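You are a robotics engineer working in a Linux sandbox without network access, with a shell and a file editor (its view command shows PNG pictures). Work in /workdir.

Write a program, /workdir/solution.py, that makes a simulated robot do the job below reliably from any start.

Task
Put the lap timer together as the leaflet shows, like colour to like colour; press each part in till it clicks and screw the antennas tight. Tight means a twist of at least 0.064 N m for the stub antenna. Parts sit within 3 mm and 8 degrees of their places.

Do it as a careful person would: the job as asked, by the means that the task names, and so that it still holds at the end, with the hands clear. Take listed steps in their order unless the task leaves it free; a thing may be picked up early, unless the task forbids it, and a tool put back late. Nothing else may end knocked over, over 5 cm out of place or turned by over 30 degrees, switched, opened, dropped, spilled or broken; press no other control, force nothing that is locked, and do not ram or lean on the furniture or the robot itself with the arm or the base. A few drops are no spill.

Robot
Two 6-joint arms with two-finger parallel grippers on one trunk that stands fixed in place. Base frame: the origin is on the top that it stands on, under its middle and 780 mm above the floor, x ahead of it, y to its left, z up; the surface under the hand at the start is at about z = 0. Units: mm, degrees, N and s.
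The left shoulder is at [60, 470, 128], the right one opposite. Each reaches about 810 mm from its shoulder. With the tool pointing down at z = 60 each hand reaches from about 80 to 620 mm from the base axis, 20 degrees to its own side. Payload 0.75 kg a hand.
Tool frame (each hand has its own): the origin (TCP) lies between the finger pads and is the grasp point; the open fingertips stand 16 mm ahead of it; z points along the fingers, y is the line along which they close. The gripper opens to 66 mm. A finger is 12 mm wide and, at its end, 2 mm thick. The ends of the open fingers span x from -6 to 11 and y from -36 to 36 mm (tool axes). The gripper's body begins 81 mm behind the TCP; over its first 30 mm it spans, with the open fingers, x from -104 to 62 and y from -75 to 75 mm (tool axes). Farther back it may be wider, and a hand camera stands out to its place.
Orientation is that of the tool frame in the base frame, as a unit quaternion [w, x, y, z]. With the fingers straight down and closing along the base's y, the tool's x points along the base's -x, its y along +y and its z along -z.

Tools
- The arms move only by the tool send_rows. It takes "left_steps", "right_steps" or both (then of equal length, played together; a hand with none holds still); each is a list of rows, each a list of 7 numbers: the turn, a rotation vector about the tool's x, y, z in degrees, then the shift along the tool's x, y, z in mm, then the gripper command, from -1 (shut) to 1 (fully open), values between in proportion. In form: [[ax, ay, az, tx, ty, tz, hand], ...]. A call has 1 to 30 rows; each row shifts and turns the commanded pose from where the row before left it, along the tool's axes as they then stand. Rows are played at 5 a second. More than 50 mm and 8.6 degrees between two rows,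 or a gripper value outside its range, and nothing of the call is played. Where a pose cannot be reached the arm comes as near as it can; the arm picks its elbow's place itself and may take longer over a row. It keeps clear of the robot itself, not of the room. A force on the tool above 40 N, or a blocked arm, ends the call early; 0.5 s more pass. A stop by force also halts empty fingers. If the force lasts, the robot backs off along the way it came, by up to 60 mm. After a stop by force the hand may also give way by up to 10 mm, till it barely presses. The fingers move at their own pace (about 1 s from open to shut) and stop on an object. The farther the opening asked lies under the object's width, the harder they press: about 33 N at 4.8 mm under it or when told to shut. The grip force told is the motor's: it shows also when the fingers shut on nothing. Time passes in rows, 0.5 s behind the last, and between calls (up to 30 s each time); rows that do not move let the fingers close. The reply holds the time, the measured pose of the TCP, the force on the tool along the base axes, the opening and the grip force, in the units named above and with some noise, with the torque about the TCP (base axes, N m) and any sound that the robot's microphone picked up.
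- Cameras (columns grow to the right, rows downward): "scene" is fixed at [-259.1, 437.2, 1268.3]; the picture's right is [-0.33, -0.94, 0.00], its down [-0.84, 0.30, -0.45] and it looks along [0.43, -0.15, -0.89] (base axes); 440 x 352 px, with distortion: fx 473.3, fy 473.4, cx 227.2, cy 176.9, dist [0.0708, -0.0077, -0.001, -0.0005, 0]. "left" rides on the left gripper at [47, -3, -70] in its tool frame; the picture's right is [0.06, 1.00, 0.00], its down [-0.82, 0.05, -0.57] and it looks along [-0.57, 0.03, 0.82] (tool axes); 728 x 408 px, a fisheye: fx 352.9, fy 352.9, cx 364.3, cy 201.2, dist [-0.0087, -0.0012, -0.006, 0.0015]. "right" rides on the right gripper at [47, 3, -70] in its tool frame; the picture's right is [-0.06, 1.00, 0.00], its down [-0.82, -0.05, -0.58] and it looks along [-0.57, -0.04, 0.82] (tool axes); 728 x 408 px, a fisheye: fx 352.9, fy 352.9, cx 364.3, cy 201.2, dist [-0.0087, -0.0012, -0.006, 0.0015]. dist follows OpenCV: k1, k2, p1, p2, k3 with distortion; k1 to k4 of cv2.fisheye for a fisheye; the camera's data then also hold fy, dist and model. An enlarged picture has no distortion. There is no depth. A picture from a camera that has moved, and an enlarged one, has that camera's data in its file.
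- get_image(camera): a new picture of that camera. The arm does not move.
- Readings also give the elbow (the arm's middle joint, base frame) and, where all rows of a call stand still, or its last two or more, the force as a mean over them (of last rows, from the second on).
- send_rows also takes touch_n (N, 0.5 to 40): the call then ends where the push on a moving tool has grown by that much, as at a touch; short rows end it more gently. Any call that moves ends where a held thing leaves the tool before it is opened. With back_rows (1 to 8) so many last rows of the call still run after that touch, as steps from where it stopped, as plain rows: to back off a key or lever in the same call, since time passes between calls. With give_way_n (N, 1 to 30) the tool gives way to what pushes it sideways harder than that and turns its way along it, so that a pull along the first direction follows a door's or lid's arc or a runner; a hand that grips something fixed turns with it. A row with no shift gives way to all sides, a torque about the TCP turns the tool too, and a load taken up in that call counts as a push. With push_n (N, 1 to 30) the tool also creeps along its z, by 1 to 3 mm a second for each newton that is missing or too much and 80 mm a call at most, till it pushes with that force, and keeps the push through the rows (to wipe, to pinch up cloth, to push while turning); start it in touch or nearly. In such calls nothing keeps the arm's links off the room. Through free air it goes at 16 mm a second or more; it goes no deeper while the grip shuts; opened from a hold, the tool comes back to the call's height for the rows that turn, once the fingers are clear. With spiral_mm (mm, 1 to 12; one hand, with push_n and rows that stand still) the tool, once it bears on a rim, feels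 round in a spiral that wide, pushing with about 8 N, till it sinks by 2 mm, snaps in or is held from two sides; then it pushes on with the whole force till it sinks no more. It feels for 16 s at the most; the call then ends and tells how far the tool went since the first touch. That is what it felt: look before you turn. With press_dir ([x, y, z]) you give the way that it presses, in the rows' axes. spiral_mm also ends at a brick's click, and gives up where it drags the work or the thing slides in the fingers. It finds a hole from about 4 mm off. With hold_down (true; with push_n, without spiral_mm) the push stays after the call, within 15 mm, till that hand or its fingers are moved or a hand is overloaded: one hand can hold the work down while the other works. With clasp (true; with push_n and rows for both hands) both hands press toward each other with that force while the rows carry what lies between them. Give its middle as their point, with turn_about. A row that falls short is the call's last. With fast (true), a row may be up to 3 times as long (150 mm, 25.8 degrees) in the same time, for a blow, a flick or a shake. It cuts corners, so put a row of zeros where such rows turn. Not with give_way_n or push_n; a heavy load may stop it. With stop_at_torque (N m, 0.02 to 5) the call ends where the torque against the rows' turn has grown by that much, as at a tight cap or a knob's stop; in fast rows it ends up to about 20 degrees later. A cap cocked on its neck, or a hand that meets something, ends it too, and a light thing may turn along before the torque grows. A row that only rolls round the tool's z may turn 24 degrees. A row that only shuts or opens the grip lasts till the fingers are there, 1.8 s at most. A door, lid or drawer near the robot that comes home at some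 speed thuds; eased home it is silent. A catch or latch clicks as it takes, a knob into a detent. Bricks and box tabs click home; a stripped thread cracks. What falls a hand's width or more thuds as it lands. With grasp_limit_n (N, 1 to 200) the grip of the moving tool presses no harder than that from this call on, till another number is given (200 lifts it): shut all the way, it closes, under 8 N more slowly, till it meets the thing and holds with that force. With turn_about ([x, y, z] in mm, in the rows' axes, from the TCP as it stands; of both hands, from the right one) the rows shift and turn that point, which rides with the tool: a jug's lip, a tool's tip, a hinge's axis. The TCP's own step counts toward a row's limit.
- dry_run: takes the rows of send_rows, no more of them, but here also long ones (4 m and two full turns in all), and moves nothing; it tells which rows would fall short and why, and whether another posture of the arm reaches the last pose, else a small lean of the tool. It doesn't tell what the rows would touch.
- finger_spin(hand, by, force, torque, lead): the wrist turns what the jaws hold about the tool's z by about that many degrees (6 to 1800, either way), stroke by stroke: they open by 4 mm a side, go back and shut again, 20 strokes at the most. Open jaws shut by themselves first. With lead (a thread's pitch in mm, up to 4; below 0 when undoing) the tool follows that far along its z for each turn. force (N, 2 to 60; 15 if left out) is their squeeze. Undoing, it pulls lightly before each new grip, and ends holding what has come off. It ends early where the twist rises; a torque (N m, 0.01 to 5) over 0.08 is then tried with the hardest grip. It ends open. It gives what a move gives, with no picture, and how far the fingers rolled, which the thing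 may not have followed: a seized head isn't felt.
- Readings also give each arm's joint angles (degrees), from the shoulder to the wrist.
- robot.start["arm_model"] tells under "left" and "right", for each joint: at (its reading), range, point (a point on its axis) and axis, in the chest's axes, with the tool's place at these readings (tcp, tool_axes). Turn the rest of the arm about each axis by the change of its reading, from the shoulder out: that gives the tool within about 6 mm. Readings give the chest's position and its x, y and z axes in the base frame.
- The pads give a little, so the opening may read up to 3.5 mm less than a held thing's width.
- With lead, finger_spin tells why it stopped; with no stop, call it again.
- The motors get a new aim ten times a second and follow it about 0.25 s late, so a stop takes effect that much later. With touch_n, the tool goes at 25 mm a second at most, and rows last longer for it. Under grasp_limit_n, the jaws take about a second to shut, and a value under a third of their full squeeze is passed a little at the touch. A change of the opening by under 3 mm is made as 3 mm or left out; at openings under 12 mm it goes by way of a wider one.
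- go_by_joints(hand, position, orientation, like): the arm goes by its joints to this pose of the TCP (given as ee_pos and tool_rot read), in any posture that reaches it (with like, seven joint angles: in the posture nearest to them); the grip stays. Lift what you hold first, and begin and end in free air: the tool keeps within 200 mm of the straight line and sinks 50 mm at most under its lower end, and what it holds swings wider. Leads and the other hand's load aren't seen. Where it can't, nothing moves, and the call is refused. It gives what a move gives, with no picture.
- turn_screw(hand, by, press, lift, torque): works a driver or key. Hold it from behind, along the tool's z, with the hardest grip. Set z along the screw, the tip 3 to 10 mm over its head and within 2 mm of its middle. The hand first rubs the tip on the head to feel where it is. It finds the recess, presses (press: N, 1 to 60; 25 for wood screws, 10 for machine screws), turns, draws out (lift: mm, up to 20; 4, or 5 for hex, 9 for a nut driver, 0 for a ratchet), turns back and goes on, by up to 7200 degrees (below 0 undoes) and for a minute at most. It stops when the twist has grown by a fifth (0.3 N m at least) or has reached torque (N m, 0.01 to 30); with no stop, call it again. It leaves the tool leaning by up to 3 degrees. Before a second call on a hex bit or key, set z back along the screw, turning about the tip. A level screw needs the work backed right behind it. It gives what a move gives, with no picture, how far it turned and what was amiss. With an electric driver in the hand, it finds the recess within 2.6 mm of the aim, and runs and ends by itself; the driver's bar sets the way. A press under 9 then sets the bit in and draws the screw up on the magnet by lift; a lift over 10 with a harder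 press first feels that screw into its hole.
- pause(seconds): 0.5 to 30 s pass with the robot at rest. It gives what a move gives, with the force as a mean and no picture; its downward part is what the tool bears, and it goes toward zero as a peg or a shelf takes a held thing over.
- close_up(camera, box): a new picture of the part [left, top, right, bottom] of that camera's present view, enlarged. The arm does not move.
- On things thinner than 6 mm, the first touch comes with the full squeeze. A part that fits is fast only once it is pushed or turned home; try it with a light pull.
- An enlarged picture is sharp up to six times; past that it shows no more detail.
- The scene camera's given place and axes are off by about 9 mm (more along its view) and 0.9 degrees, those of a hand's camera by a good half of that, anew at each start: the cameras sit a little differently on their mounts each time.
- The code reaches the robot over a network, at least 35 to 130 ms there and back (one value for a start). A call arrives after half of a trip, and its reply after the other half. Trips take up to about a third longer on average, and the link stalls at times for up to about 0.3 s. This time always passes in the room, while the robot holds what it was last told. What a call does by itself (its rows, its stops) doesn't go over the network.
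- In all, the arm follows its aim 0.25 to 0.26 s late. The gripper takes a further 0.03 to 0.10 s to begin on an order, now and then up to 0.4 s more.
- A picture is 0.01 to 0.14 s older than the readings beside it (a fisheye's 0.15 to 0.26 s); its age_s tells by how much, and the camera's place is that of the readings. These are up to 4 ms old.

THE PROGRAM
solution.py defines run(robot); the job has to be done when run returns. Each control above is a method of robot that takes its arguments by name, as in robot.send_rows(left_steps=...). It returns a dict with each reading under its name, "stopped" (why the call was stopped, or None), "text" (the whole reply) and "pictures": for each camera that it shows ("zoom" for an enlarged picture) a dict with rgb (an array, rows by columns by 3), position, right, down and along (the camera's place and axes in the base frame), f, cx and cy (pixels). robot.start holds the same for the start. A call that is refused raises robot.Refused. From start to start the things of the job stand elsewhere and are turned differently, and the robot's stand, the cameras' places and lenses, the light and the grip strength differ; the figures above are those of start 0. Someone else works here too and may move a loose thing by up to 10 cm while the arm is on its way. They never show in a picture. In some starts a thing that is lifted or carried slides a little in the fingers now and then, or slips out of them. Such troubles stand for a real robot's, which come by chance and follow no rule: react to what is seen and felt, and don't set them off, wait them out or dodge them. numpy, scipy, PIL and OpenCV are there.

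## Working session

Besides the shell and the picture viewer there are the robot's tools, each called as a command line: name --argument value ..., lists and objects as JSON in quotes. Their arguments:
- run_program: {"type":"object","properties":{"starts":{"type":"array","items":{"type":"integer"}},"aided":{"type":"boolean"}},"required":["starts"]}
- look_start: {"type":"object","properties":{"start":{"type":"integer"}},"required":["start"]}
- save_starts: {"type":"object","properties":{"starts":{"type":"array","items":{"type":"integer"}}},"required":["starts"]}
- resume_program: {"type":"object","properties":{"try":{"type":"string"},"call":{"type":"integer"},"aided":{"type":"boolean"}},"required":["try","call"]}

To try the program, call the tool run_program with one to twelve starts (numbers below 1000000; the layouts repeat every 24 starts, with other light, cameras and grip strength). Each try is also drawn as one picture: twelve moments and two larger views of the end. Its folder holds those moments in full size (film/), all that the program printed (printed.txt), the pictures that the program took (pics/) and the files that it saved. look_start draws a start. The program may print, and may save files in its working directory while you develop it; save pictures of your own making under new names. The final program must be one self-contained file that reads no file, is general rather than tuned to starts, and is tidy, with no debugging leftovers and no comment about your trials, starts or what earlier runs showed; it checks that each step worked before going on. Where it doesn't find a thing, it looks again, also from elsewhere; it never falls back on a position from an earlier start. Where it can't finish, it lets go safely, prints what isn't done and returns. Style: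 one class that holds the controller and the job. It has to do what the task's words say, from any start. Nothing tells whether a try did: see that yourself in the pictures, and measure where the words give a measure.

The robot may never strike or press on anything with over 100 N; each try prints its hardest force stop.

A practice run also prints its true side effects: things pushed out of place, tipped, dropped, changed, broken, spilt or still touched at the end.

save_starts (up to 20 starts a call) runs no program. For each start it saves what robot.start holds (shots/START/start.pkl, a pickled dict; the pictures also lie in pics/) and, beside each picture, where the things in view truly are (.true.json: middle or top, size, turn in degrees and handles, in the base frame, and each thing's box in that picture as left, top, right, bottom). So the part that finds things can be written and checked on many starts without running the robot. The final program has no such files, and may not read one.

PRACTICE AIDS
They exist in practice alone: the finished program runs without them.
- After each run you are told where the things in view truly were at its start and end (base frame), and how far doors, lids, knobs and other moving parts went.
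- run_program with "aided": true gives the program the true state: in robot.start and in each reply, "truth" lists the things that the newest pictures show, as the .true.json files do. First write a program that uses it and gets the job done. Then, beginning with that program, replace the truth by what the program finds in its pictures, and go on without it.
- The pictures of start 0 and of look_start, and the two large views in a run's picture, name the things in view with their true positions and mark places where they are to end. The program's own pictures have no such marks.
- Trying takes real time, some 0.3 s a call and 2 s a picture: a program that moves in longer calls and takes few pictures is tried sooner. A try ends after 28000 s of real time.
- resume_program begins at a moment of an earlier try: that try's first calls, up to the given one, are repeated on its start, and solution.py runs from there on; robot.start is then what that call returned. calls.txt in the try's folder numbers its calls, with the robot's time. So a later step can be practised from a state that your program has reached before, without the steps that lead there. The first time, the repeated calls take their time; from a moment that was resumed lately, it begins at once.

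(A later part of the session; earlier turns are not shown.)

```bash
cd /workdir/dev && cat p3_job.py | sed -n 1,420p
```

```text
# The job

JOINTS = [0, 1, 3, 4, 5, 6]
FRICTION = np.array([0.13, 0.55, 0.29, 0.09, 0.12, 0.07])
PINCH, TIPS = frame((0, 0, 9)), frame((-4, 0, -16))
DETOUR, CRAMPED = 90, 400
SNUG = (0.4, 0.6, 0.4, 0.6, 0.7, 0.6)
SLIDES = ((0.93, 1.1, SNUG, (3, 5, 7, 9)), (0.75, 1.25, (0.6, 0.7, 1, 1.5, 5, 2), (-4, 0, 4, 8), (-4, 4)),
          (0.55, 1.25, (2, 0.7, 2, 1.5, 5, 2), (-6, 0, 7), range(-96, 97, 12), (25,)))
PARKED = frame((300, -420, 260)) @ DOWN
SURVEY = [frame(spot, (0, tilt, 0)) @ DOWN for spot, tilt in (((370, 400, 260), 10), ((220, 170, 250), 15),
                                                              ((350, 90, 260), 10), ((410, 130, 260), -15))]


class LapTimerJob:
    """Controls the left arm and does the job. A step that goes wrong raises RuntimeError and is tried again."""

    def __init__(self, robot):
        self.robot, start = robot, robot.start
        self.arm = start["arm_model"]["left"]
        joints = np.array(self.arm["point"] + [self.arm["tcp"]])
        self.shoulder = joints[1] + start["chest position"]
        self.links = norm(np.diff(joints[[1, 3, 5, 7]], axis=0), axis=1)
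        self.held, self.hold, self.grip, self.slack, self.clicked = None, None, 1.0, np.zeros(6), False
        self.take_readings(start)
        self.mount = inv(self.read) @ camera_pose(start["pictures"]["left"])
        self.lean, self.rise, self.levels, self.gain = np.zeros(3), 0.0, [], None

        self.base, self.rack, self.hood = timer_base(), parts_rack(), hood()
        self.antennas = [antenna(*post) for post in POSTS]
        self.parts = [*map(card, SLOTS), processor(), beeper(), *map(cell, HOLDERS), self.hood, *self.antennas]
        for part in self.parts:
            if part.cradle is not None:
                part.on, part.pose, part.missing = self.rack, part.cradle, False
        self.hand = SimpleNamespace()
        trunk = [block(*self.shoulder[:2], 220, 220, 0, 85, 40), lathe(*self.shoulder[:2], [(70, 0), (70, 160)], 8),
                 lathe(0, 0, [(70, 0), (70, 600)], 8)]
        self.wall, self.leaflet = wall(), leaflet()
        self.room = [thing("robot", [(points, "black", 0) for points in trunk], pose=frame()), self.wall, self.leaflet]

    # The arm

    def take_readings(self, reply):
        self.reply, self.width = reply, reply["left_width"]
        self.read = self.reading("left")

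    def reading(self, side):
        turn = Rotation.from_quat(np.roll(self.reply[side + "_tool_rot"], -1))
        return frame(self.reply[side + "_ee_pos"], turn.as_matrix())

    def bearing(self, pose):
        return np.degrees(np.arctan2(pose[1, 3] - self.shoulder[1], pose[0, 3] - self.shoulder[0]))

    def inward(self):
        """The level direction from the hand to the shoulder. The soft arm yields the other way when it presses down."""
        return apply(spin(self.bearing(self.read)), (-1, 0, 0))

    def levelled(self, pose, sign=1):
        """A pose as read, corrected for the lean and height that the pictures showed; sign -1 is the way back."""
        lean = frame(turn=sign * apply(spin(self.bearing(pose)), self.lean))
        return frame(pose[:3, 3] + sign * self.rise * UP, (lean @ pose)[:3, :3])

    @property
    def tool(self):
        return self.levelled(self.read)

    def jacobian(self):
        chain, columns = frame(self.reply["chest position"]), []
        for j in JOINTS:
            axis, point = np.array(self.arm["axis"][j]), np.array(self.arm["point"][j])
            now = chain[:3, :3] @ axis
            columns.append(np.r_[np.radians(np.cross(now, self.read[:3, 3] - apply(chain, point))), now])
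            turn = self.reply["left_joint angles"][j] - self.arm["at"][j]
            chain = chain @ frame(point) @ frame(turn=axis * turn) @ frame(-point)
        return np.array(columns).T

    def line(self, start, goal, step):
        """Poses along a straight line, with the wrist turned the way that stays inside its range."""
        ends = [np.r_[p[:3, 3], plumb(-p[:3, 2]), wrap(heading(p @ DOWN) - self.bearing(p))] for p in (start, goal)]
        count = max(1, int(np.ceil(norm(ends[1][:3] - ends[0][:3]) / step)))
        while True:
            poses = np.array([frame(v[:3], v[3:6]) @ spin(v[6] + self.bearing(frame(v[:3]))) @ DOWN
                              for v in np.linspace(*ends, count + 1)])
            turn = np.degrees(Rotation.from_matrix((inv(poses[:-1]) @ poses[1:])[:, :3, :3]).magnitude()).max()
            if turn < 8.5:
                return poses
            count = int(count * turn / 8.5) + 1

    def rows(self, poses):
        steps = [twist(inv(a) @ b).tolist() for a, b in zip(poses, poses[1:])]
        return [step[3:] + step[:3] + [self.grip] for step in steps]

    def still(self, count):
        return [[0.0] * 6 + [self.grip]] * count

    def send(self, rows, **options):
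        """Play rows; tells whether they all ran."""
        for first in range(0, len(rows), 30):
            self.take_readings(self.robot.send_rows(left_steps=rows[first:first + 30], **options))
            self.clicked = self.clicked or "snap" in self.reply["text"]
            if self.reply["stopped"]:
                self.slack[:] = 0
                return False
        return True

    def within_reach(self, pose):
        """A pose or, where the arm is too short for it, the same place with the hand leant towards the shoulder."""
        upper, fore, hand = self.links
        for _ in range(40):
            reach = pose[:3, 3] - hand * pose[:3, 2] - self.shoulder
            if norm(reach) > upper + fore - 6:
                pose = shifted(pose, np.r_[0, 0, 0, 0.5 * unit(np.cross(pose[:3, 2], reach))])
        return pose

    def move(self, goal, step=40, hold=1, touching=False):
        """Go straight to a pose. On short ways each joint is first sent on by as much as friction holds it back."""
        start, goal, jacobian = self.read, self.within_reach(self.levelled(goal, -1)), self.jacobian()
        turns = np.linalg.solve(jacobian, gap(goal, start))
        way = np.clip(turns * np.maximum(norm(jacobian[:3], axis=0), 0.6) / 0.8, -1, 1) * (np.abs(turns).max() < 15)
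        lead = np.abs(way) * (np.sign(way) * FRICTION - self.slack)
        begin, end = (shifted(pose, jacobian @ lead) for pose in (start, goal))
        ran = self.send(self.rows([start, *self.line(begin, end, step)]) + self.still(hold))
        self.check_grip()
        if not ran:
            raise RuntimeError("the arm met something on its way")
        turns, left = (np.linalg.solve(self.jacobian(), gap(goal, pose)) for pose in (start, self.read))
        self.slack = self.slack + lead + left
        if not touching:
            followed = np.sign(turns) * (turns - left) > 0.08
            self.slack = np.where(followed, np.sign(turns) * FRICTION, np.clip(self.slack, -FRICTION, FRICTION))

    def bears(self):
        return self.reply["left_force"][2] > 13

    def settle(self, goal, within):
        """Creep up to a pose till the readings agree with it, or till the hand bears on something."""
        for _ in range(6):
            self.move(goal, 8)
            if norm(gap(goal, self.tool)[:3] * (1, 1, 0.5)) < within or self.bears():
                break

    def set_grip(self, width, force=200):
        self.grip = float(np.clip(width / 33 - 1, -1, 1))
        self.send(self.still(3), grasp_limit_n=force)

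    def check_grip(self):
        part = self.held
        if part and self.reply["stopped"]:
            self.send(self.still(4))
        if part and self.width < part.size - 6:
            self.lose(part)
            raise RuntimeError(f"the {part.name} slipped out of the fingers")

    def park_right_arm(self):
        start = self.reading("right")
        way = gap(PARKED, start)
        count = 1 + int(max(norm(way[:3]) / 45, norm(way[3:]) / 8))
        poses = [shifted(start, change) for change in np.linspace(0, way, count + 1)]
        self.take_readings(self.robot.send_rows(right_steps=self.rows(poses)[:30]))

    # What is where

    def pose_of(self, item):
        if item.on is None:
            return item.pose
        carrier = self.tool if item.on is self.hand else item.on.pose
        return None if carrier is None else carrier @ item.pose

    def put(self, item, pose, on=None):
        item.on, item.missing = on, pose is None
        item.pose = pose if on is None else inv(self.tool if on is self.hand else on.pose) @ pose
        self.held = next((part for part in self.parts if part.on is self.hand), None)

    def lose(self, item):
        """Mark a thing as missing. The base and the rack keep their poses, so that the hand still keeps clear of them."""
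        item.last_seen, item.missing = self.pose_of(item), True
        if item is not self.base and item is not self.rack:
            self.put(item, None)

    def load(self, holder):
        return [part for part in self.parts if part.on is holder]

    def whole(self, item):
        """The model of a thing together with the parts that it holds."""
        load = [solid for part in self.load(item) for solid in moved(part.model.solids, part.pose)]
        return shape(item.model.solids + load) if load else item.model

    def known(self, *but):
        items = [self.base, self.rack, *self.parts, *self.room]
        return [item for item in items if not any(item is other for other in but) and self.pose_of(item) is not None]

    # Keeping clear

    def posture(self, poses):
        """The elbow's and the wrist's place for tool poses, and a cost for nearing the ends of the joints' ranges."""
        upper, fore, hand = self.links
        axes = (self.levelled(poses[-1], -1) @ inv(poses[-1]))[:3, :3] @ poses[:, :3, :3]
        wrist = poses[:, :3, 3] - hand * axes[..., 2]
        reach = wrist - self.shoulder
        span = norm(reach, axis=1)
        sink = angle(reach, UP) - np.degrees(np.arccos(np.clip((upper ** 2 + span ** 2 - fore ** 2) / (2 * upper * span), -1, 1)))
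        radians = np.radians(sink)[:, None]
        elbow = self.shoulder + upper * (unit(reach * (1, 1, 0)) * np.sin(radians) + UP * np.cos(radians))
        bend = angle(wrist - elbow, axes[..., 2])
        roll = angle(np.cross(wrist - elbow, axes[..., 2]), axes[..., 1])
        beyond = [span - upper - fore + 12, 3 * (sink - 75), 25 - bend, 3 * (bend - 118), 0.4 * (roll - 145),
                  0.8 * (30 - reach @ (0.974, 0.225, 0))]
        return elbow, wrist, (np.maximum(beyond, 0) ** 2).sum(0) + 2e-4 * roll ** 2

    def crowding(self, poses, width, room, load=(), but=(), sag=0.0):
        """A cost for each tool pose: the arm, the hand or its load comes closer to something than room, or strains."""
        def penalty(intrusion):
            return np.maximum(intrusion, 0) ** 2 + 12 * np.maximum(intrusion - room + 1.5, 0) ** 2

        poses = np.array(poses)
        hand = hand_points(round(width))
        points = np.vstack([hand, np.reshape(load, (-1, 3))])
        elbow, wrist, cost = self.posture(poses)
        points = points @ poses[:, :3, :3].transpose(0, 2, 1) + poses[:, None, :3, 3]
        cost += np.maximum(55 - 0.5 * norm(points[:, :len(hand), :2] - self.shoulder[:2], axis=2).min(1), 0) ** 2
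        points = np.concatenate([np.linspace(elbow, wrist, 6, axis=1), points], 1) - sag * UP
        margins = np.r_[90, [45] * 5, np.clip(-0.08 * hand[:, 2], 0, 8), np.zeros(len(load))] + room
        cost += penalty((margins - 2 - points[..., 2]).max(1))
        for item in self.known(self.held, *but):
            own = apply(inv(self.pose_of(item)), points)
            low, high = item.model.points.min(0), item.model.points.max(0)
            pose_index, point_index = np.nonzero(np.maximum(low - own, own - high).max(2) < margins + item.berth)
            sides = own[pose_index, point_index] @ item.model.planes[:, :3].T + item.model.planes[:, 3]
            distance = np.maximum.reduceat(sides, item.model.first, axis=1).min(1)
            intrusion = np.zeros(len(poses))
            np.maximum.at(intrusion, pose_index, margins[point_index] + item.berth - distance)
            cost += penalty(intrusion)
        return cost

    def burden(self):
        return apply(self.held.pose, skin(self.held.model)) if self.held else ()

    def travel(self, goal):
        """Go up, across and down to a pose, by the lowest way that keeps clear of everything known if the arm sags."""
        def raised(pose, height):
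            return lifted(pose, max(0.0, height - pose[2, 3]))

        start, width, load = self.tool, max(self.width, 33 * (self.grip + 1)), self.burden()
        middle = frame((270, 250, 0), (0, 0, heading(goal @ DOWN))) @ DOWN
        sag, best = min(18, 0.2 * norm(gap(goal, start))), None
        for detour, height in product(([], [middle]), range(60, 261, 20)):
            stops = [raised(pose, height) for pose in (start, *detour, goal)]
            poses = np.vstack([self.line(a, b, 20) for a, b in zip(stops, stops[1:])])
            cost = norm(self.crowding(poses, width, 22, load, sag=sag)) + 0.1 * height + 30 * len(detour)
            if best is None or cost < best[0]:
                best = cost, stops
            if best[0] < 0.1 * height + 10:
                break
        for stop in best[1]:
            if min(norm(gap(stop, self.tool)), norm(gap(stop, goal))) > 4:
                self.move(stop, hold=0)
        self.move(goal, hold=2)
        self.recall_level()

    # Seeing

    def look(self, box=NEAR):
        picture = self.robot.close_up(camera="left", box=box)["pictures"]["zoom"]
        if self.gain is None:
            self.gain = white_balance(picture["rgb"])
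        view = make_view(picture, self.gain)
        view.camera, view.fingers = self.tool @ self.mount, shape(finger_solids(self.width))
        return view

    def calibrate_mount(self):
        """Find out how the camera sits on the hand, from the fingers in its picture."""
        view, spread = self.look(), np.diag(np.square([5, 5, 5, 0.3, 0.3, 0.3]))
        tries = [fit(view, view.fingers, inv(self.mount @ frame((0, 0, depth))), spread, search=70) for depth in range(-12, 13, 4)]
        found = fit(view, view.fingers, max(tries, key=lambda t: t.score).pose, spread)
        if found.score > 0.5:
            self.mount = inv(found.pose)
        return found.score > 0.75

    def backdrop(self, view, item):
        others = self.known(item, *self.load(item))
        return [(view.fingers, inv(self.mount))] + [(o.model, inv(view.camera) @ self.pose_of(o)) for o in others]

    def refit(self, view, part, pose, spread, search):
        """Fit a part near a pose in the base frame; a round part keeps its turn about its axis."""
        free = np.where(np.arange(-3, 3) == part.axis, 0.01, 1)
        found = fit(view, part.model, inv(view.camera) @ pose, spread * np.outer(free, free), self.backdrop(view, part), search)
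        found.pose = view.camera @ found.pose
        return found

    def right_way_round(self, view, part, pose):
        """Whether a cell in this pose is red at its red end and only there, as far as its ends are in view."""
        pose = inv(view.camera) @ pose
        side = 9 * unit(inv(pose)[:3, 3] * (1, 0, 1))
        for end in (-1, 1) if part.name == "cell" else ():
            points = np.array([apply(pose @ frame((0, end * y, 0), (0, a, 0)), side) for y, a in product((25, 27, 29), (-35, 0, 35))])
            pixels = project(view, points)
            seen = ((pixels > 0) & (pixels < view.size - 1)).all(1)
            for model, other in self.backdrop(view, part):
                seen &= cast(model, other, unit(points))[0] > norm(points, axis=1) - 3
            hue, saturation, _ = view.hsv[pixels[seen, 1].astype(int), pixels[seen, 0].astype(int)].T
            if len(hue) > 4 and (np.mean((np.abs(wrap(hue)) < 18) & (saturation > 0.45)) > 0.3) != (end < 0):
                return False
        return True

    def recall_level(self):
        """Take the lean and height last seen from about this pose; gives how many degrees that may be off."""
        def distance(level):
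            return norm(level[0][:3, 3] - self.read[:3, 3]) + 0.6 * angle(level[0][:3, 0], self.read[:3, 0])

        if not self.levels:
            return 4.0
        level = min(reversed(self.levels), key=lambda level: distance(level) // 60)
        self.lean, self.rise = level[1:]
        return 0.4 + 0.008 * distance(level)

    def level_on(self, view, holder, seen):
        """Take the pose in which the camera sees the base or the rack. They stand level, which levels the readings."""
        self.lean = self.lean - apply(spin(-self.bearing(self.read)), plumb((self.tool @ self.mount @ seen)[:3, 2]))
        self.rise -= (self.tool @ self.mount @ seen)[2, 3]
        self.levels.append((self.read, self.lean, self.rise))
        view.camera = self.tool @ self.mount
        pose = view.camera @ seen
        self.put(holder, frame((*pose[:2, 3], 0), (0, 0, heading(pose))))
        if holder.seen_close is None or norm(pose[:2, 3] - self.tool[:2, 3]) < 130:
            holder.seen_close = holder.pose

    def locate(self, view, holder, search):
        """Refresh the pose of the base or the rack; gives how well the picture agrees, 1 where it hardly shows them."""
        def refit(doubt, shift, search, height=0):
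            spread = leeway(holder.pose, frame(self.tool[:3, 3]), doubt * np.array([0, 0, 2, 1, 1, 0]))
            spread += leeway(holder.pose, holder.pose, (shift, shift, 0.1, 0.05, 0.05, shift / 3))
            return fit(view, model, inv(view.camera) @ lifted(holder.pose, height), spread, backdrop, search)

        doubt = self.recall_level()
        view.camera = self.tool @ self.mount
        model, backdrop = self.whole(holder), self.backdrop(view, holder)
        found = refit(doubt, 15 if search else 2, search)
        if found.count < 30:
            return 1.0
        if found.score < 0.6:
            others = [refit(doubt + 1.5, 15, search, height) for height in (-7, 0, 7)] if search else [refit(doubt, 5, 30)]
            found = max([found, *others], key=lambda f: (f.score - 0.08 * (f is not found)) * (f.count >= 30))
        if found.count < 90 and found.score < 0.55:
            return 1.0
        if found.score > 0.4:
            self.level_on(view, holder, found.pose)
        return found.score

    def confirm(self, view, holder, search):
        """Refresh the pose of the base or the rack; tells whether it still stands about where it stood."""
        score = self.locate(view, holder, search)
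        if score < (0.55 if search else 0.4):
            better, pose = self.seek(view, holder)
            if better > max(0.55, score + 0.1):
                if norm(gap(pose, holder.pose)) > 35:
                    return False
                self.level_on(view, holder, inv(view.camera) @ pose)
                return True
        return score > (0.4 if search else 0.25)

    def guesses(self, view, item):
        """Lists of poses to try for a thing.

        They lie around its known pose, stand in the rack's free cradles or in its seat, or put its key patch on a
        patch of that colour that nothing known accounts for.
        """
        if item.pose is not None:
            for steps, yaws in ((range(-24, 25, 6), (0,)), (range(-60, 61, 20), range(-12, 13, 6))):
                yield [item.pose @ frame((x, y, 0), (0, 0, yaw)) for x, y, yaw in product(steps, steps, yaws)]
        elif item.cradle is not None and item.last_seen is not None:
            free = [part.cradle for part in self.parts if part.name == item.name and part.on is not self.rack]
            yield from (leaning(self.rack.pose @ cradle) for cradle in free)
            yield leaning(self.base.pose @ lifted(item.seat, 4))
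        loaded = [(colour, apply(part.pose, point), area) for part in self.load(item) for colour, point, area in part.keys[:1]]
        eye, others = view.camera[:3, 3], self.known(item, *self.load(item))
        for colour, point, area in ([key for key in loaded if key[0] != "black"][:-5:-1] or loaded[-1:]) + item.keys:
            taken = [apply(self.pose_of(o), key[1]) - eye for o in others for key in o.keys if key[0] == colour]
            for middle, pixels in blobs(view, colour):
                ray = rays_of(view, middle)
                way = view.camera[:3, :3] @ ray
                far = way[2] > -0.3 or norm((eye - way * eye[2] / way[2] - self.shoulder)[:2]) > 700
                if far or any(norm(np.cross(way, spot)) < 16 for spot in taken):
                    continue
                heights = {o.name: eye[2] + way[2] * cast(o.model, inv(view.camera) @ self.pose_of(o), ray[None])[0][0]
                           for o in others}
                floor = max(0.0, *(heights.pop(name, 0.0) for name in ("base", "rack", "hood")))
                size = pixels * ((floor - eye[2]) / way[2] / view.f) ** 2 * ray[2] ** 3 / area
                if max(heights.get(o.name, 0) for o in self.room) > 25 or not 0.2 < size < 3:
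                    continue
                for rest, span in item.rests:
                    poses = [lifted(spin(yaw) @ rest, floor) for yaw in range(0, span, 12)]
                    spots = [apply(pose, point) for pose in poses]
                    yield [frame(eye + way * (spot[2] - eye[2]) / way[2] - spot) @ pose for pose, spot in zip(poses, spots)]

    def seek(self, view, item):
        """Search a whole picture for a thing; gives the best score and pose."""
        def refine(pose, others, spans):
            spread = leeway(pose, frame(pose[:3, 3]), (8, 8, 4, 3, 3, 6))
            return fit(view, model, inv(view.camera) @ pose, spread, others, spans=spans)

        model, backdrop, best = self.whole(item), self.backdrop(view, item), (0.0, None)
        for poses in self.guesses(view, item):
            rough = [refine(pose, backdrop[:1], (int(view.f / 25), 4)) for pose in poses]
            rough = [found for found in sorted(rough, key=merit)[-10:] if self.right_way_round(view, item, view.camera @ found.pose)]
            for found in rough[-2:]:
                found = refine(view.camera @ found.pose, backdrop, (12, 8, 5, 3, 3, 3))
                pose = rested(item, view.camera @ found.pose)
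                score = found.score * min(1.0, found.count / (0.6 * len(outline(view, model, found.pose, ()).points) + 10))
                if item.pose is not None:
                    score -= min(0.15, 0.004 * max(0.0, norm(gap(pose, item.pose)[:3]) - 18))
                elif item.last_seen is not None:
                    score -= min(0.1, 0.001 * norm(gap(pose, item.last_seen)[:3]))
                if score > best[0] and (item.pose is None or abs(heading(pose @ inv(item.pose))) < 30):
                    best = score, pose
            if best[0] > 0.7 and self.load(item):
                break
        return best
```

```bash
cd /workdir/dev && cat p3_job.py | sed -n 420,902p
```

```text
    def spot(self, view, item):
        score, pose = self.seek(view, item)
        if score < (0.55 if item.pose is None else 0.47):
            return False
        if item is self.base or item is self.rack:
            self.level_on(view, item, inv(view.camera) @ pose)
            self.locate(view, item, 0)
        else:
            seated = norm(gap(pose, self.base.pose @ item.seat)[:3]) < 10
            self.put(item, pose, self.base if seated else None)
        return True

    def add_pale_face(self, views, item, pale, wood, xs, ys, yaws):
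        """Place a wall or the leaflet where its probe points best fall on pale and on wooden parts of the pictures."""
        probes, signs = np.array(pale + wood, float), np.r_[np.ones(len(pale)), -np.ones(len(wood))]
        spots, maps, scores = np.array(list(product(xs, ys, [0]))), [paleness(view) for view in views], []
        for yaw in yaws:
            points = spots[:, None] + apply(spin(yaw), probes)
            scores.append(sum(sample(image, project(view, apply(inv(view.camera), points)), cv2.BORDER_CONSTANT) @ signs
                              for view, image in zip(views, maps)))
        turn, spot = np.unravel_index(np.argmax(scores), np.shape(scores))
        item.pose = frame(spots[spot], (0, 0, yaws[turn]))

    def map_room(self, views):
        offsets, along = (5, 12, 25), range(-300, 301, 30)
        face, desk = [(0, y, z) for y in along for z in offsets], [(-x, y, 0) for y in along for x in offsets]
        self.add_pale_face(views, self.wall, face, desk, [350], range(580, 900, 3), range(86, 95))
        face = [(0.506 * z, y, z) for y in np.linspace(-205, 205, 11) for z in (3, 9, 30)]
        desk = [(-x, y, 0) for y in np.linspace(-205, 205, 11) for x in (4, 10, 18)]
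        for side, z, offset in product((-1, 1), (4, 25, 50), (5, 14)):
            face.append((0.506 * z, side * (210 - offset), z))
            desk.append((0.506 * z, side * (210 + offset), z))
        self.add_pale_face(views, self.leaflet, face, desk, range(340, 600, 5), range(0, 480, 8), range(-24, 25, 2))

    def overview(self):
        """A wide picture, levelled on the base and the rack where it shows them."""
        view = self.look(WIDE)
        for holder in (self.base, self.rack):
            if holder.missing or self.locate(view, holder, 25) < 0.4:
                self.spot(view, holder)
        return view

    def survey(self):
        views, calibrated = [], False
        for pose in SURVEY:
            self.move(pose)
            calibrated = calibrated or self.calibrate_mount()
            views.append(self.overview())
        self.map_room(views)
        for part in self.parts:
            if part.missing:
                score, pose = max((self.seek(view, part) for view in views), key=lambda result: result[0])
                if score > 0.55:
                    self.put(part, pose)

    def find(self, item):
        """Look for a thing around the place where it was last seen, then all over the desk."""
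        last = item.last_seen
        places = [] if last is None else [(*last[:2, 3], yaw) for yaw in (0, 70, -70)]
        places += [(x, y, 0) for x, y in ((300, 290), (200, 160), (300, 30), (450, 60), (400, 230), (300, 460), (190, 300))]
        if not self.held:
            self.grip = 1.0
        for x, y, yaw in places:
            poses = [backed(frame((x, y, 0), (a, b, 0)) @ spin(yaw + turn) @ DOWN, 200)
                     for a, b, turn in product((0, -15, 15, 30), (0, -15, 15, -30, 30), (0, -35))]
            slant = [0.01 * angle(pose[:3, 2], -UP) ** 2 for pose in poses]
            self.travel(poses[np.argmin(self.crowding(poses, 66, 18, self.burden()) + slant)])
            view = self.overview()
            if not item.missing or self.spot(view, item):
                return
        raise RuntimeError(f"the {item.name} was not found")

    # Taking parts

    def easiest(self, part, tools, width, limit=np.inf):
        """Of tool poses at a part or its place, the one with most room there and on the way in: its cost and index."""
        tools = np.array(tools)
        slant = angle(tools[:, :3, 2], -UP)
        costs = 0.03 * slant ** 2 + np.where(slant > 56, np.inf, 0) + 0.02 * angle(tools[:, :3, 0], self.read[:3, 0])
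        for old in part.tried:
            costs += 60 * ((norm(tools[:, :3, 3] - old[:3, 3], axis=1) < 10) & (np.abs(tools - old)[:, :3, :3].max((1, 2)) < 0.2))
        for back, room, share in ((0, 5, 1), (25, 7, 0.3), (55, 10, 0.2)):
            hopeful = costs < limit
            if hopeful.any():
                costs[hopeful] += share * self.crowding(backed(tools[hopeful], back), width, room, but=[part])
        return costs.min(), costs.argmin()

    def free_spot(self, part):
        """The place on the desk, in easy reach, that has most room for a part and the hand."""
        radius = norm(part.model.points[:, :2], axis=1).max()
        disc = skin(shape([(lathe(0, 0, [(radius, 20), (radius, 22)], 12), "black", 0)]))
        tools = np.array([frame((x, y, 30)) @ DOWN for x, y in product(range(160, 471, 15), range(-20, 561, 15))])
        stretch = np.abs(norm(tools[:, :2, 3] - self.shoulder[:2], axis=1) - 300)
        cost = self.crowding(tools, 40, 25, disc, [part]) + self.crowding(tools @ spin(90), 40, 25, disc, [part])
        return frame(tools[np.argmin(cost + 0.005 * stretch ** 2)][:3, 3] * (1, 1, 0))

    def laying(self, part, grip, spot, limit=np.inf):
        """The best way to lay a part that is held so on a spot, as upright as can be: its cost and the tool's pose."""
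        best = limit, None
        for rest, _ in part.rests:
            tools = [spot @ spin(yaw) @ rest @ turn @ grip for yaw in range(0, 360, 45) for turn in part.turns]
            tilt = 0.02 * angle(rest[:3, 2], UP) ** 2
            cost, index = self.easiest(part, tools, part.size + 6, best[0] - tilt)
            if cost + tilt < best[0]:
                best = cost + tilt, tools[index]
        return best

    def choose_shove(self, part, best):
        """A way to push a cell along its length into the open with the shut fingertips, if that beats the best grip."""
        pose = self.pose_of(part)
        pose = frame((*pose[:2, 3], 9), (0, 0, heading(pose)))
        plain = [turn @ grip.open for grip in part.grips if grip.cost < 10 for turn in part.turns]
        for side in (-1, 1):
            ways = np.array([frame((0, -42 * side, -1), (a, b, 0)) @ spin(yaw) @ DOWN @ TIPS
                             for a, b, yaw in product((0, -15, 15), range(-24, 25, 6), range(0, 360, 90))])
            costs = self.crowding(backed(pose @ ways, 35), 0, 5, but=[part]) + 0.03 * angle(ways[:, :3, 2], -UP) ** 2
            for length in range(0, 141, 20):
                shove = frame(side * length * pose[:3, 1])
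                costs = np.maximum(costs, self.crowding(shove @ pose @ ways, 0, 5, but=[part]))
                way, core = ways[costs.argmin()], np.linspace((0, -40, 0), (0, 40, 0), 9)
                end = shove @ pose @ way
                cost = max(costs.min(), self.crowding([end, backed(end, 40)], 0, 5, apply(inv(way), core), [part]).max())
                if cost > best.cost:
                    break
                cost += DETOUR + 0.3 * length + self.easiest(part, shove @ pose @ plain, 40, best.cost - cost)[0]
                if length and cost < best.cost:
                    best = SimpleNamespace(cost=cost, open=way, opening=0, shove=shove)
        return best

    def choose_grip(self, part):
        """The grip that best suits both where a part lies and its seat; where that is poor, one to lay it elsewhere."""
        pose, best = self.pose_of(part), SimpleNamespace(cost=3000, open=None)
        pose = lifted(pose, max(0.0, -apply(pose, part.model.points)[:, 2].min()))
        overlap = apply(inv(self.wall.pose) @ pose, part.model.points)[:, 0].max()
        self.wall.pose = self.wall.pose @ frame((np.clip(overlap, 0, 15), 0, 0))
        for detour in (False, True):
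            spot = self.free_spot(part) if detour and best.cost > DETOUR else None
            for grip in sorted(part.grips, key=lambda grip: grip.cost):
                cost = DETOUR if detour else grip.cost
                if cost >= best.cost:
                    break
                taking, index = self.easiest(part, [pose @ turn @ grip.open for turn in part.turns], grip.opening, best.cost - cost)
                cost, turn = cost + taking, part.turns[index]
                if cost >= best.cost:
                    continue
                if detour:
                    cost += self.laying(part, grip.shut, spot, best.cost - cost)[0]
                else:
                    seats = [self.base.pose @ part.seat @ turn @ grip.shut for turn in part.turns]
                    cost += self.easiest(part, seats, part.size + 5, best.cost - cost)[0]
                if cost < best.cost - 1e-6:
                    best = SimpleNamespace(cost=cost, open=turn @ grip.open, shut=turn @ grip.shut, opening=grip.opening, detour=detour)
        if best.cost > CRAMPED and part.name == "cell":
            best = self.choose_shove(part, best)
        if best.open is None:
            self.lose(part)
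            raise RuntimeError(f"the {part.name} lies so that it cannot be gripped")
        return best

    def sight(self, part, search):
        """Take a close look at a part that is about to be gripped.

        In a hole it may have come to lean, and a row of like edges, as the hood's vents, may lock a fit one edge off.
        """
        def refit(pose, deviations, search):
            return self.refit(view, part, pose, leeway(pose, frame(apply(pose, part.keys[0][1])), deviations), search)

        view, holder = self.look(), part.on
        steady = holder is not None and self.confirm(view, holder, search)
        pose = rested(part, self.pose_of(part))
        loose = np.array([10, 10, 4, part.rock, part.rock, 8]) * (1 if search > 25 else 0.4)
        found = refit(pose, (1.5, 1.5, 1, 0.7, 0.7, 2), 0) if steady else refit(pose, loose, search)
        if found.score < 0.85 and holder is None:
            found = max([found] + [refit(found.pose @ frame((0, y, 0)), loose, 0) for y in (-6, 6)], key=merit)
        elif found.score < 0.55:
            loose[3:5] = loose[2]
            other = max((refit(lean, loose, search) for lean in leaning(pose)), key=merit)
            if other.score > max(0.6, found.score + 0.15):
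                found, steady = other, steady and holder is self.base
        if found.score < 0.45 or not self.right_way_round(view, part, found.pose):
            self.lose(part)
            if holder is not None and not steady:
                self.lose(holder)
            raise RuntimeError(f"the {part.name} is not where it was")
        self.put(part, found.pose, holder if steady or holder is self.base else None)

    def reach_round(self, part, grip):
        """Bring the open fingers round a part, by sight."""
        part.tried.append(self.pose_of(part) @ grip)
        self.move(backed(self.pose_of(part) @ grip, 24), 12)
        self.sight(part, 20)
        if self.width < part.size + 12:
            self.settle(backed(self.pose_of(part) @ grip, 20), 1)
        self.move(backed(self.pose_of(part) @ grip, 5), 12)
        for _ in range(3):
            if not self.bears():
                self.settle(self.pose_of(part) @ grip, 0.8)
            self.sight(part, 20)
            miss = gap(self.pose_of(part) @ grip, self.tool)[:3]
            if norm(miss) < 1.5 or self.bears():
                break
        if norm(miss * (0.7, 0.7, 1)) > 3.5:
            raise RuntimeError(f"the hand did not get to the {part.name}")

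    def approach(self, part):
        """Bring the open hand over a part and choose the grip; a loose part is looked for anew from there."""
        def hover():
            grip = self.choose_grip(part)
            self.grip = grip.opening / 33 - 1
            self.travel(backed(self.pose_of(part) @ grip.open, 55 if part.on else 85))
            return grip

        if part.on:
            part.on.pose = part.on.seen_close
        grip = hover()
        for _ in range(0 if part.on else 3):
            self.lose(part)
            views = self.overview(), self.look()
            if not any(self.spot(view, part) for view in views[::-1]):
                raise RuntimeError(f"the {part.name} is not where it was")
            grip = hover()
            if norm(gap(part.pose, part.last_seen)[:3]) < 30:
                break
        return grip

    def pick(self, part):
        grip = self.approach(part)
        if part.on is None:
            self.move(backed(part.pose @ grip.open, 55), 12)
        self.sight(part, 70)
        self.reach_round(part, grip.open)
        if not grip.opening:
            for pose in self.line(self.pose_of(part) @ grip.open, grip.shove @ self.pose_of(part) @ grip.open, 5)[1:]:
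                self.move(pose)
            self.put(part, grip.shove @ self.pose_of(part))
            self.move(backed(self.tool, 50))
            return
        self.set_grip(0)
        if abs(self.width + 1.3 - part.size) > 3:
            self.set_grip(grip.opening)
            raise RuntimeError(f"the fingers missed the {part.name}")
        miss = twist(inv(self.tool) @ self.pose_of(part) @ grip.open)
        self.hold = frame((miss[0], 0, miss[2]), (0, miss[4], 0)) @ inv(grip.shut)
        self.put(part, self.tool @ self.hold, self.hand)
        self.move(lifted(self.tool, 25), 8, 0)
        if grip.detour:
            self.set_down()

    def check_hold(self, view):
        """Measure how the part sits in the fingers. A slide is believed where it fits the picture clearly better."""
        def refit(deviations, drop=0, swing=0, search=0):
            hold = frame(drop * self.tool[2, :3] * (-1, 0, -1)) @ PINCH @ frame(turn=(0, swing, 0)) @ inv(PINCH) @ self.hold
            return self.refit(view, part, self.tool @ hold, leeway(hold, PINCH, deviations), search)

        part = self.held
        found = refit(SNUG)
        if found.count < 40:
            part.pose = self.hold
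            return True
        for enough, margin, deviations, *starts in SLIDES:
            if found.score < enough:
                best = max((refit(deviations, *start) for start in product(*starts)), key=merit)
                if best.score > 0.5 and merit(best) > margin * merit(found):
                    found, self.hold = best, inv(self.tool) @ best.pose
        if found.score > 0.35:
            self.put(part, found.pose, self.hand)
        return found.score > 0.35

    def let_go(self, part):
        self.set_grip(part.size + 6)
        self.move(backed(self.tool, 20), 8, 0)
        self.move(backed(self.tool, 30))

    def set_down(self):
        """Lay the held part on a free spot of the desk."""
        part = self.held
        spot = self.free_spot(part)
        tool = self.laying(part, inv(part.pose), spot)[1]
        if tool is None:
            tool = lifted(spot, self.burden()[:, 2].max()) @ DOWN
        self.travel(lifted(tool, 50))
        self.overview()
        self.settle(lifted(tool, 15), 2)
        self.send(self.rows(self.line(self.read, lifted(self.read, -26), 2)), touch_n=5)
        self.put(part, self.pose_of(part))
        self.let_go(part)

    # Fitting parts

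    def mouth(self):
        return self.base.pose @ lifted(self.held.seat, self.held.entry)

    def over(self, turn, step):
        """The tool's pose that holds the part, turned as it will sit, a step away from the mouth of its seat."""
        return self.mouth() @ step @ turn @ inv(self.held.pose)

    def gauge(self, search):
        """Look at the held part and the base together; gives how far the part is off the way into its seat, and its height."""
        part = self.held
        view = self.look(part.box)
        if not self.confirm(view, self.base, search):
            self.lose(self.base)
            raise RuntimeError("the base is not where it was")
        if not self.check_hold(view):
            self.set_down()
            raise RuntimeError(f"the {part.name} has shifted in the fingers")
        offset = inv(self.mouth()) @ self.pose_of(part)
        return norm(offset[:2, 3] - np.clip(offset[:2, 3], 0, part.path[-1][:2, 3])), apply(offset, part.feet)[:, 2].max()

    def line_up(self, part):
        """Bring the held part close over its seat; gives the turn in which it will sit."""
        self.base.pose = self.base.seen_close
        cost, index = self.easiest(part, [self.over(turn, frame((0, 0, -part.entry))) for turn in part.turns], part.size + 5)
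        if cost > CRAMPED:
            self.set_down()
            raise RuntimeError(f"the {part.name} cannot be fitted as it is held")
        turn = part.turns[index]
        self.travel(self.over(turn, frame(part.stations[0])))
        self.gauge(80)
        self.hold, self.clicked = part.pose, False
        for station in part.stations[1:]:
            self.settle(self.over(turn, frame(station)), 2)
            self.gauge(0)
        return turn

    def enter(self, part, turn):
        """Lower the held part lightly into the mouth of its seat; where it lands on the rim, lift it and aim anew."""
        for x, y in part.aims:
            first, *others = [frame(0.4 * self.inward()) @ self.over(turn, frame((x, y, 0)) @ step) for step in part.path]
            self.settle(first, 0.45)
            for pose in others:
                self.move(pose, 1.5, touching=True)
            miss, height = self.gauge(0)
            if -2 < height < -0.4 and miss < part.slop / 2:
                self.move(lifted(self.tool, -3), 1.5, touching=True)
                miss, height = self.gauge(0)
            elif height < -2 and miss > 0.8 * part.slop:
                self.move(self.over(turn, part.path[-1]), 1.5, touching=True)
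                miss, height = self.gauge(0)
            if self.clicked or height < -2 and miss < part.slop:
                return
        self.move(lifted(self.tool, 15), 5)
        raise RuntimeError(f"the {part.name} did not go into its place")

    def push(self, force):
        way = 0.3 * self.inward() - UP
        self.send([[0.0, 0.0, 0.0, *(1.2 * way @ self.tool[:3, :3]).tolist(), self.grip]] * 30, touch_n=force)
        self.check_grip()

    def check_seat(self, part):
        """Look at a part that the hand has left on the base; gives how far it is from its seat."""
        view = self.look(part.box)
        self.locate(view, self.base, 20)
        pose = self.pose_of(part)
        found = self.refit(view, part, pose, leeway(pose, pose, (0.4, 0.4, 1, 2, 2, 2)), 12)
        if found.score > 0.5:
            self.put(part, found.pose, self.base)
        return norm(part.pose[:3, 3] - part.seat[:3, 3])

    def press_home(self, part):
        """Press with the shut fingertips on a part that stands in the mouth of its seat."""
        top = self.pose_of(part)[:3, 3] + part.model.points[:, 2].max() * UP
        tool = frame(top, (0, 0, heading(self.tool @ DOWN))) @ DOWN @ TIPS
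        self.grip = -1.0
        self.settle(lifted(tool, 20), 2)
        self.check_seat(part)
        tool[:2, 3] += self.pose_of(part)[:2, 3] - top[:2]
        self.settle(lifted(tool, 3), 0.7)
        self.push(32)
        self.move(lifted(self.tool, 40), 12)

    def insert(self, part):
        """Put the held part into its seat, deep enough to let it go; gives the turn in which it sits."""
        turn = self.line_up(part)
        self.enter(part, turn)
        if not self.clicked:
            self.push(part.push)
        if not self.clicked and self.gauge(0)[1] > -3.3:
            self.move(lifted(self.tool, part.entry + 10), 5)
            raise RuntimeError(f"the {part.name} sticks in the mouth of its seat")
        return turn

    def press_in(self, part):
        turn = self.insert(part)
        self.put(part, self.base.pose @ part.seat @ turn if self.clicked else self.pose_of(part), self.base)
        part.done = self.clicked
        self.let_go(part)
        if not self.clicked:
            self.press_home(part)
            if not self.clicked:
                raise RuntimeError(f"the {part.name} did not click")
            part.pose, part.done = part.seat @ turn, True
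        self.check_seat(part)

    def set_on_post(self, part):
        """Set an antenna on its post and start it on the thread."""
        turn = self.insert(part)
        row = [*(-8 * part.pose[:3, 2]).tolist(), 0.0, 0.0, 0.0, self.grip]
        self.send([row] * 6, turn_about=part.pose[:3, 3].tolist(), stop_at_torque=0.06)
        self.put(part, lifted(self.base.pose @ part.seat @ turn, 2.5), self.base)
        self.let_go(part)

    def roll(self, degrees, step, **options):
        """Turn the hand about its own axis; gives how far it turned."""
        count, before = int(abs(degrees) / step) + 1, self.reply["left_joint angles"][6]
        self.send([[0.0, 0.0, degrees / count, 0.0, 0.0, 0.0, self.grip]] * count, **options)
        return before - self.reply["left_joint angles"][6]

    def stroke(self, part, span, step, force, torque):
        """Take a new grip on an antenna and turn it; gives how far, and whether the twist rose to the torque."""
        self.roll(self.reply["left_joint angles"][6] - span / 2, 23)
        self.set_grip(0, force)
        if abs(self.width + 1 - part.size) > 4:
            self.set_grip(part.size + 18)
            self.lose(part)
            raise RuntimeError("the antenna left its post")
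        turned = self.roll(span, step, stop_at_torque=torque)
        stiff = "torque" in (self.reply["stopped"] or "")
        self.set_grip(part.size + 9)
        return turned, stiff

    def screw_tight(self, part):
        grip = inv(part.pose) @ frame(part.pose[:3, 3], (0, 0, self.bearing(self.pose_of(part)))) @ part.grips[0].shut
        self.grip = (part.size + 9) / 33 - 1
        self.travel(backed(self.pose_of(part) @ grip, 40))
        self.sight(part, 30)
        self.reach_round(part, grip)
        total, tight = 0, False
        while not tight and total < 2000:
            turned, stiff = self.stroke(part, 220, 12, 18, 0.05)
            total += turned
            tight = stiff and self.stroke(part, 40, 2, 28, 0.09)[1]
        self.put(part, self.base.pose @ part.seat, self.base)
        self.let_go(part)
        if not tight or self.check_seat(part) > 2.5:
            raise RuntimeError("the antenna did not come tight")
        part.done = True

    # The whole job

    def install(self, part):
        if self.base.missing:
            if self.held is self.hood:
                self.set_down()
            self.find(self.base)
        if self.pose_of(part) is None:
            self.find(self.rack if part.on is self.rack else part)
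        if part is not self.held and not (part.threaded and part.on is self.base):
            self.pick(part)
        if part is self.held:
            self.set_on_post(part) if part.threaded else self.press_in(part)
        if part.threaded and part.on is self.base:
            self.screw_tight(part)

    def withdraw(self):
        if self.held:
            self.set_down()
        self.travel(SURVEY[0])

    def attempt(self, step, *arguments):
        """Try a step; where it goes wrong, say so and take the empty hand out of the way."""
        try:
            step(*arguments)
            return True
        except (RuntimeError, self.robot.Refused) as trouble:
            print(f"Trouble: {trouble}.")
            if not self.held and self.tool[2, 3] < 150:
                self.send(self.rows(self.line(self.read, backed(self.read, 45), 12)))
            return False

    def run(self):
        self.park_right_arm()
        if any(self.attempt(self.survey) for _ in range(2)):
            for part in self.parts:
                for _ in range(8):
                    if not part.done:
                        self.attempt(self.install, part)
                if not part.done:
                    break
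        any(self.attempt(self.withdraw) for _ in range(2))
        left = [part.name for part in self.parts if not part.done]
        print("Not fitted: " + ", ".join(left) + "." if left else "The lap timer is put together.")
```

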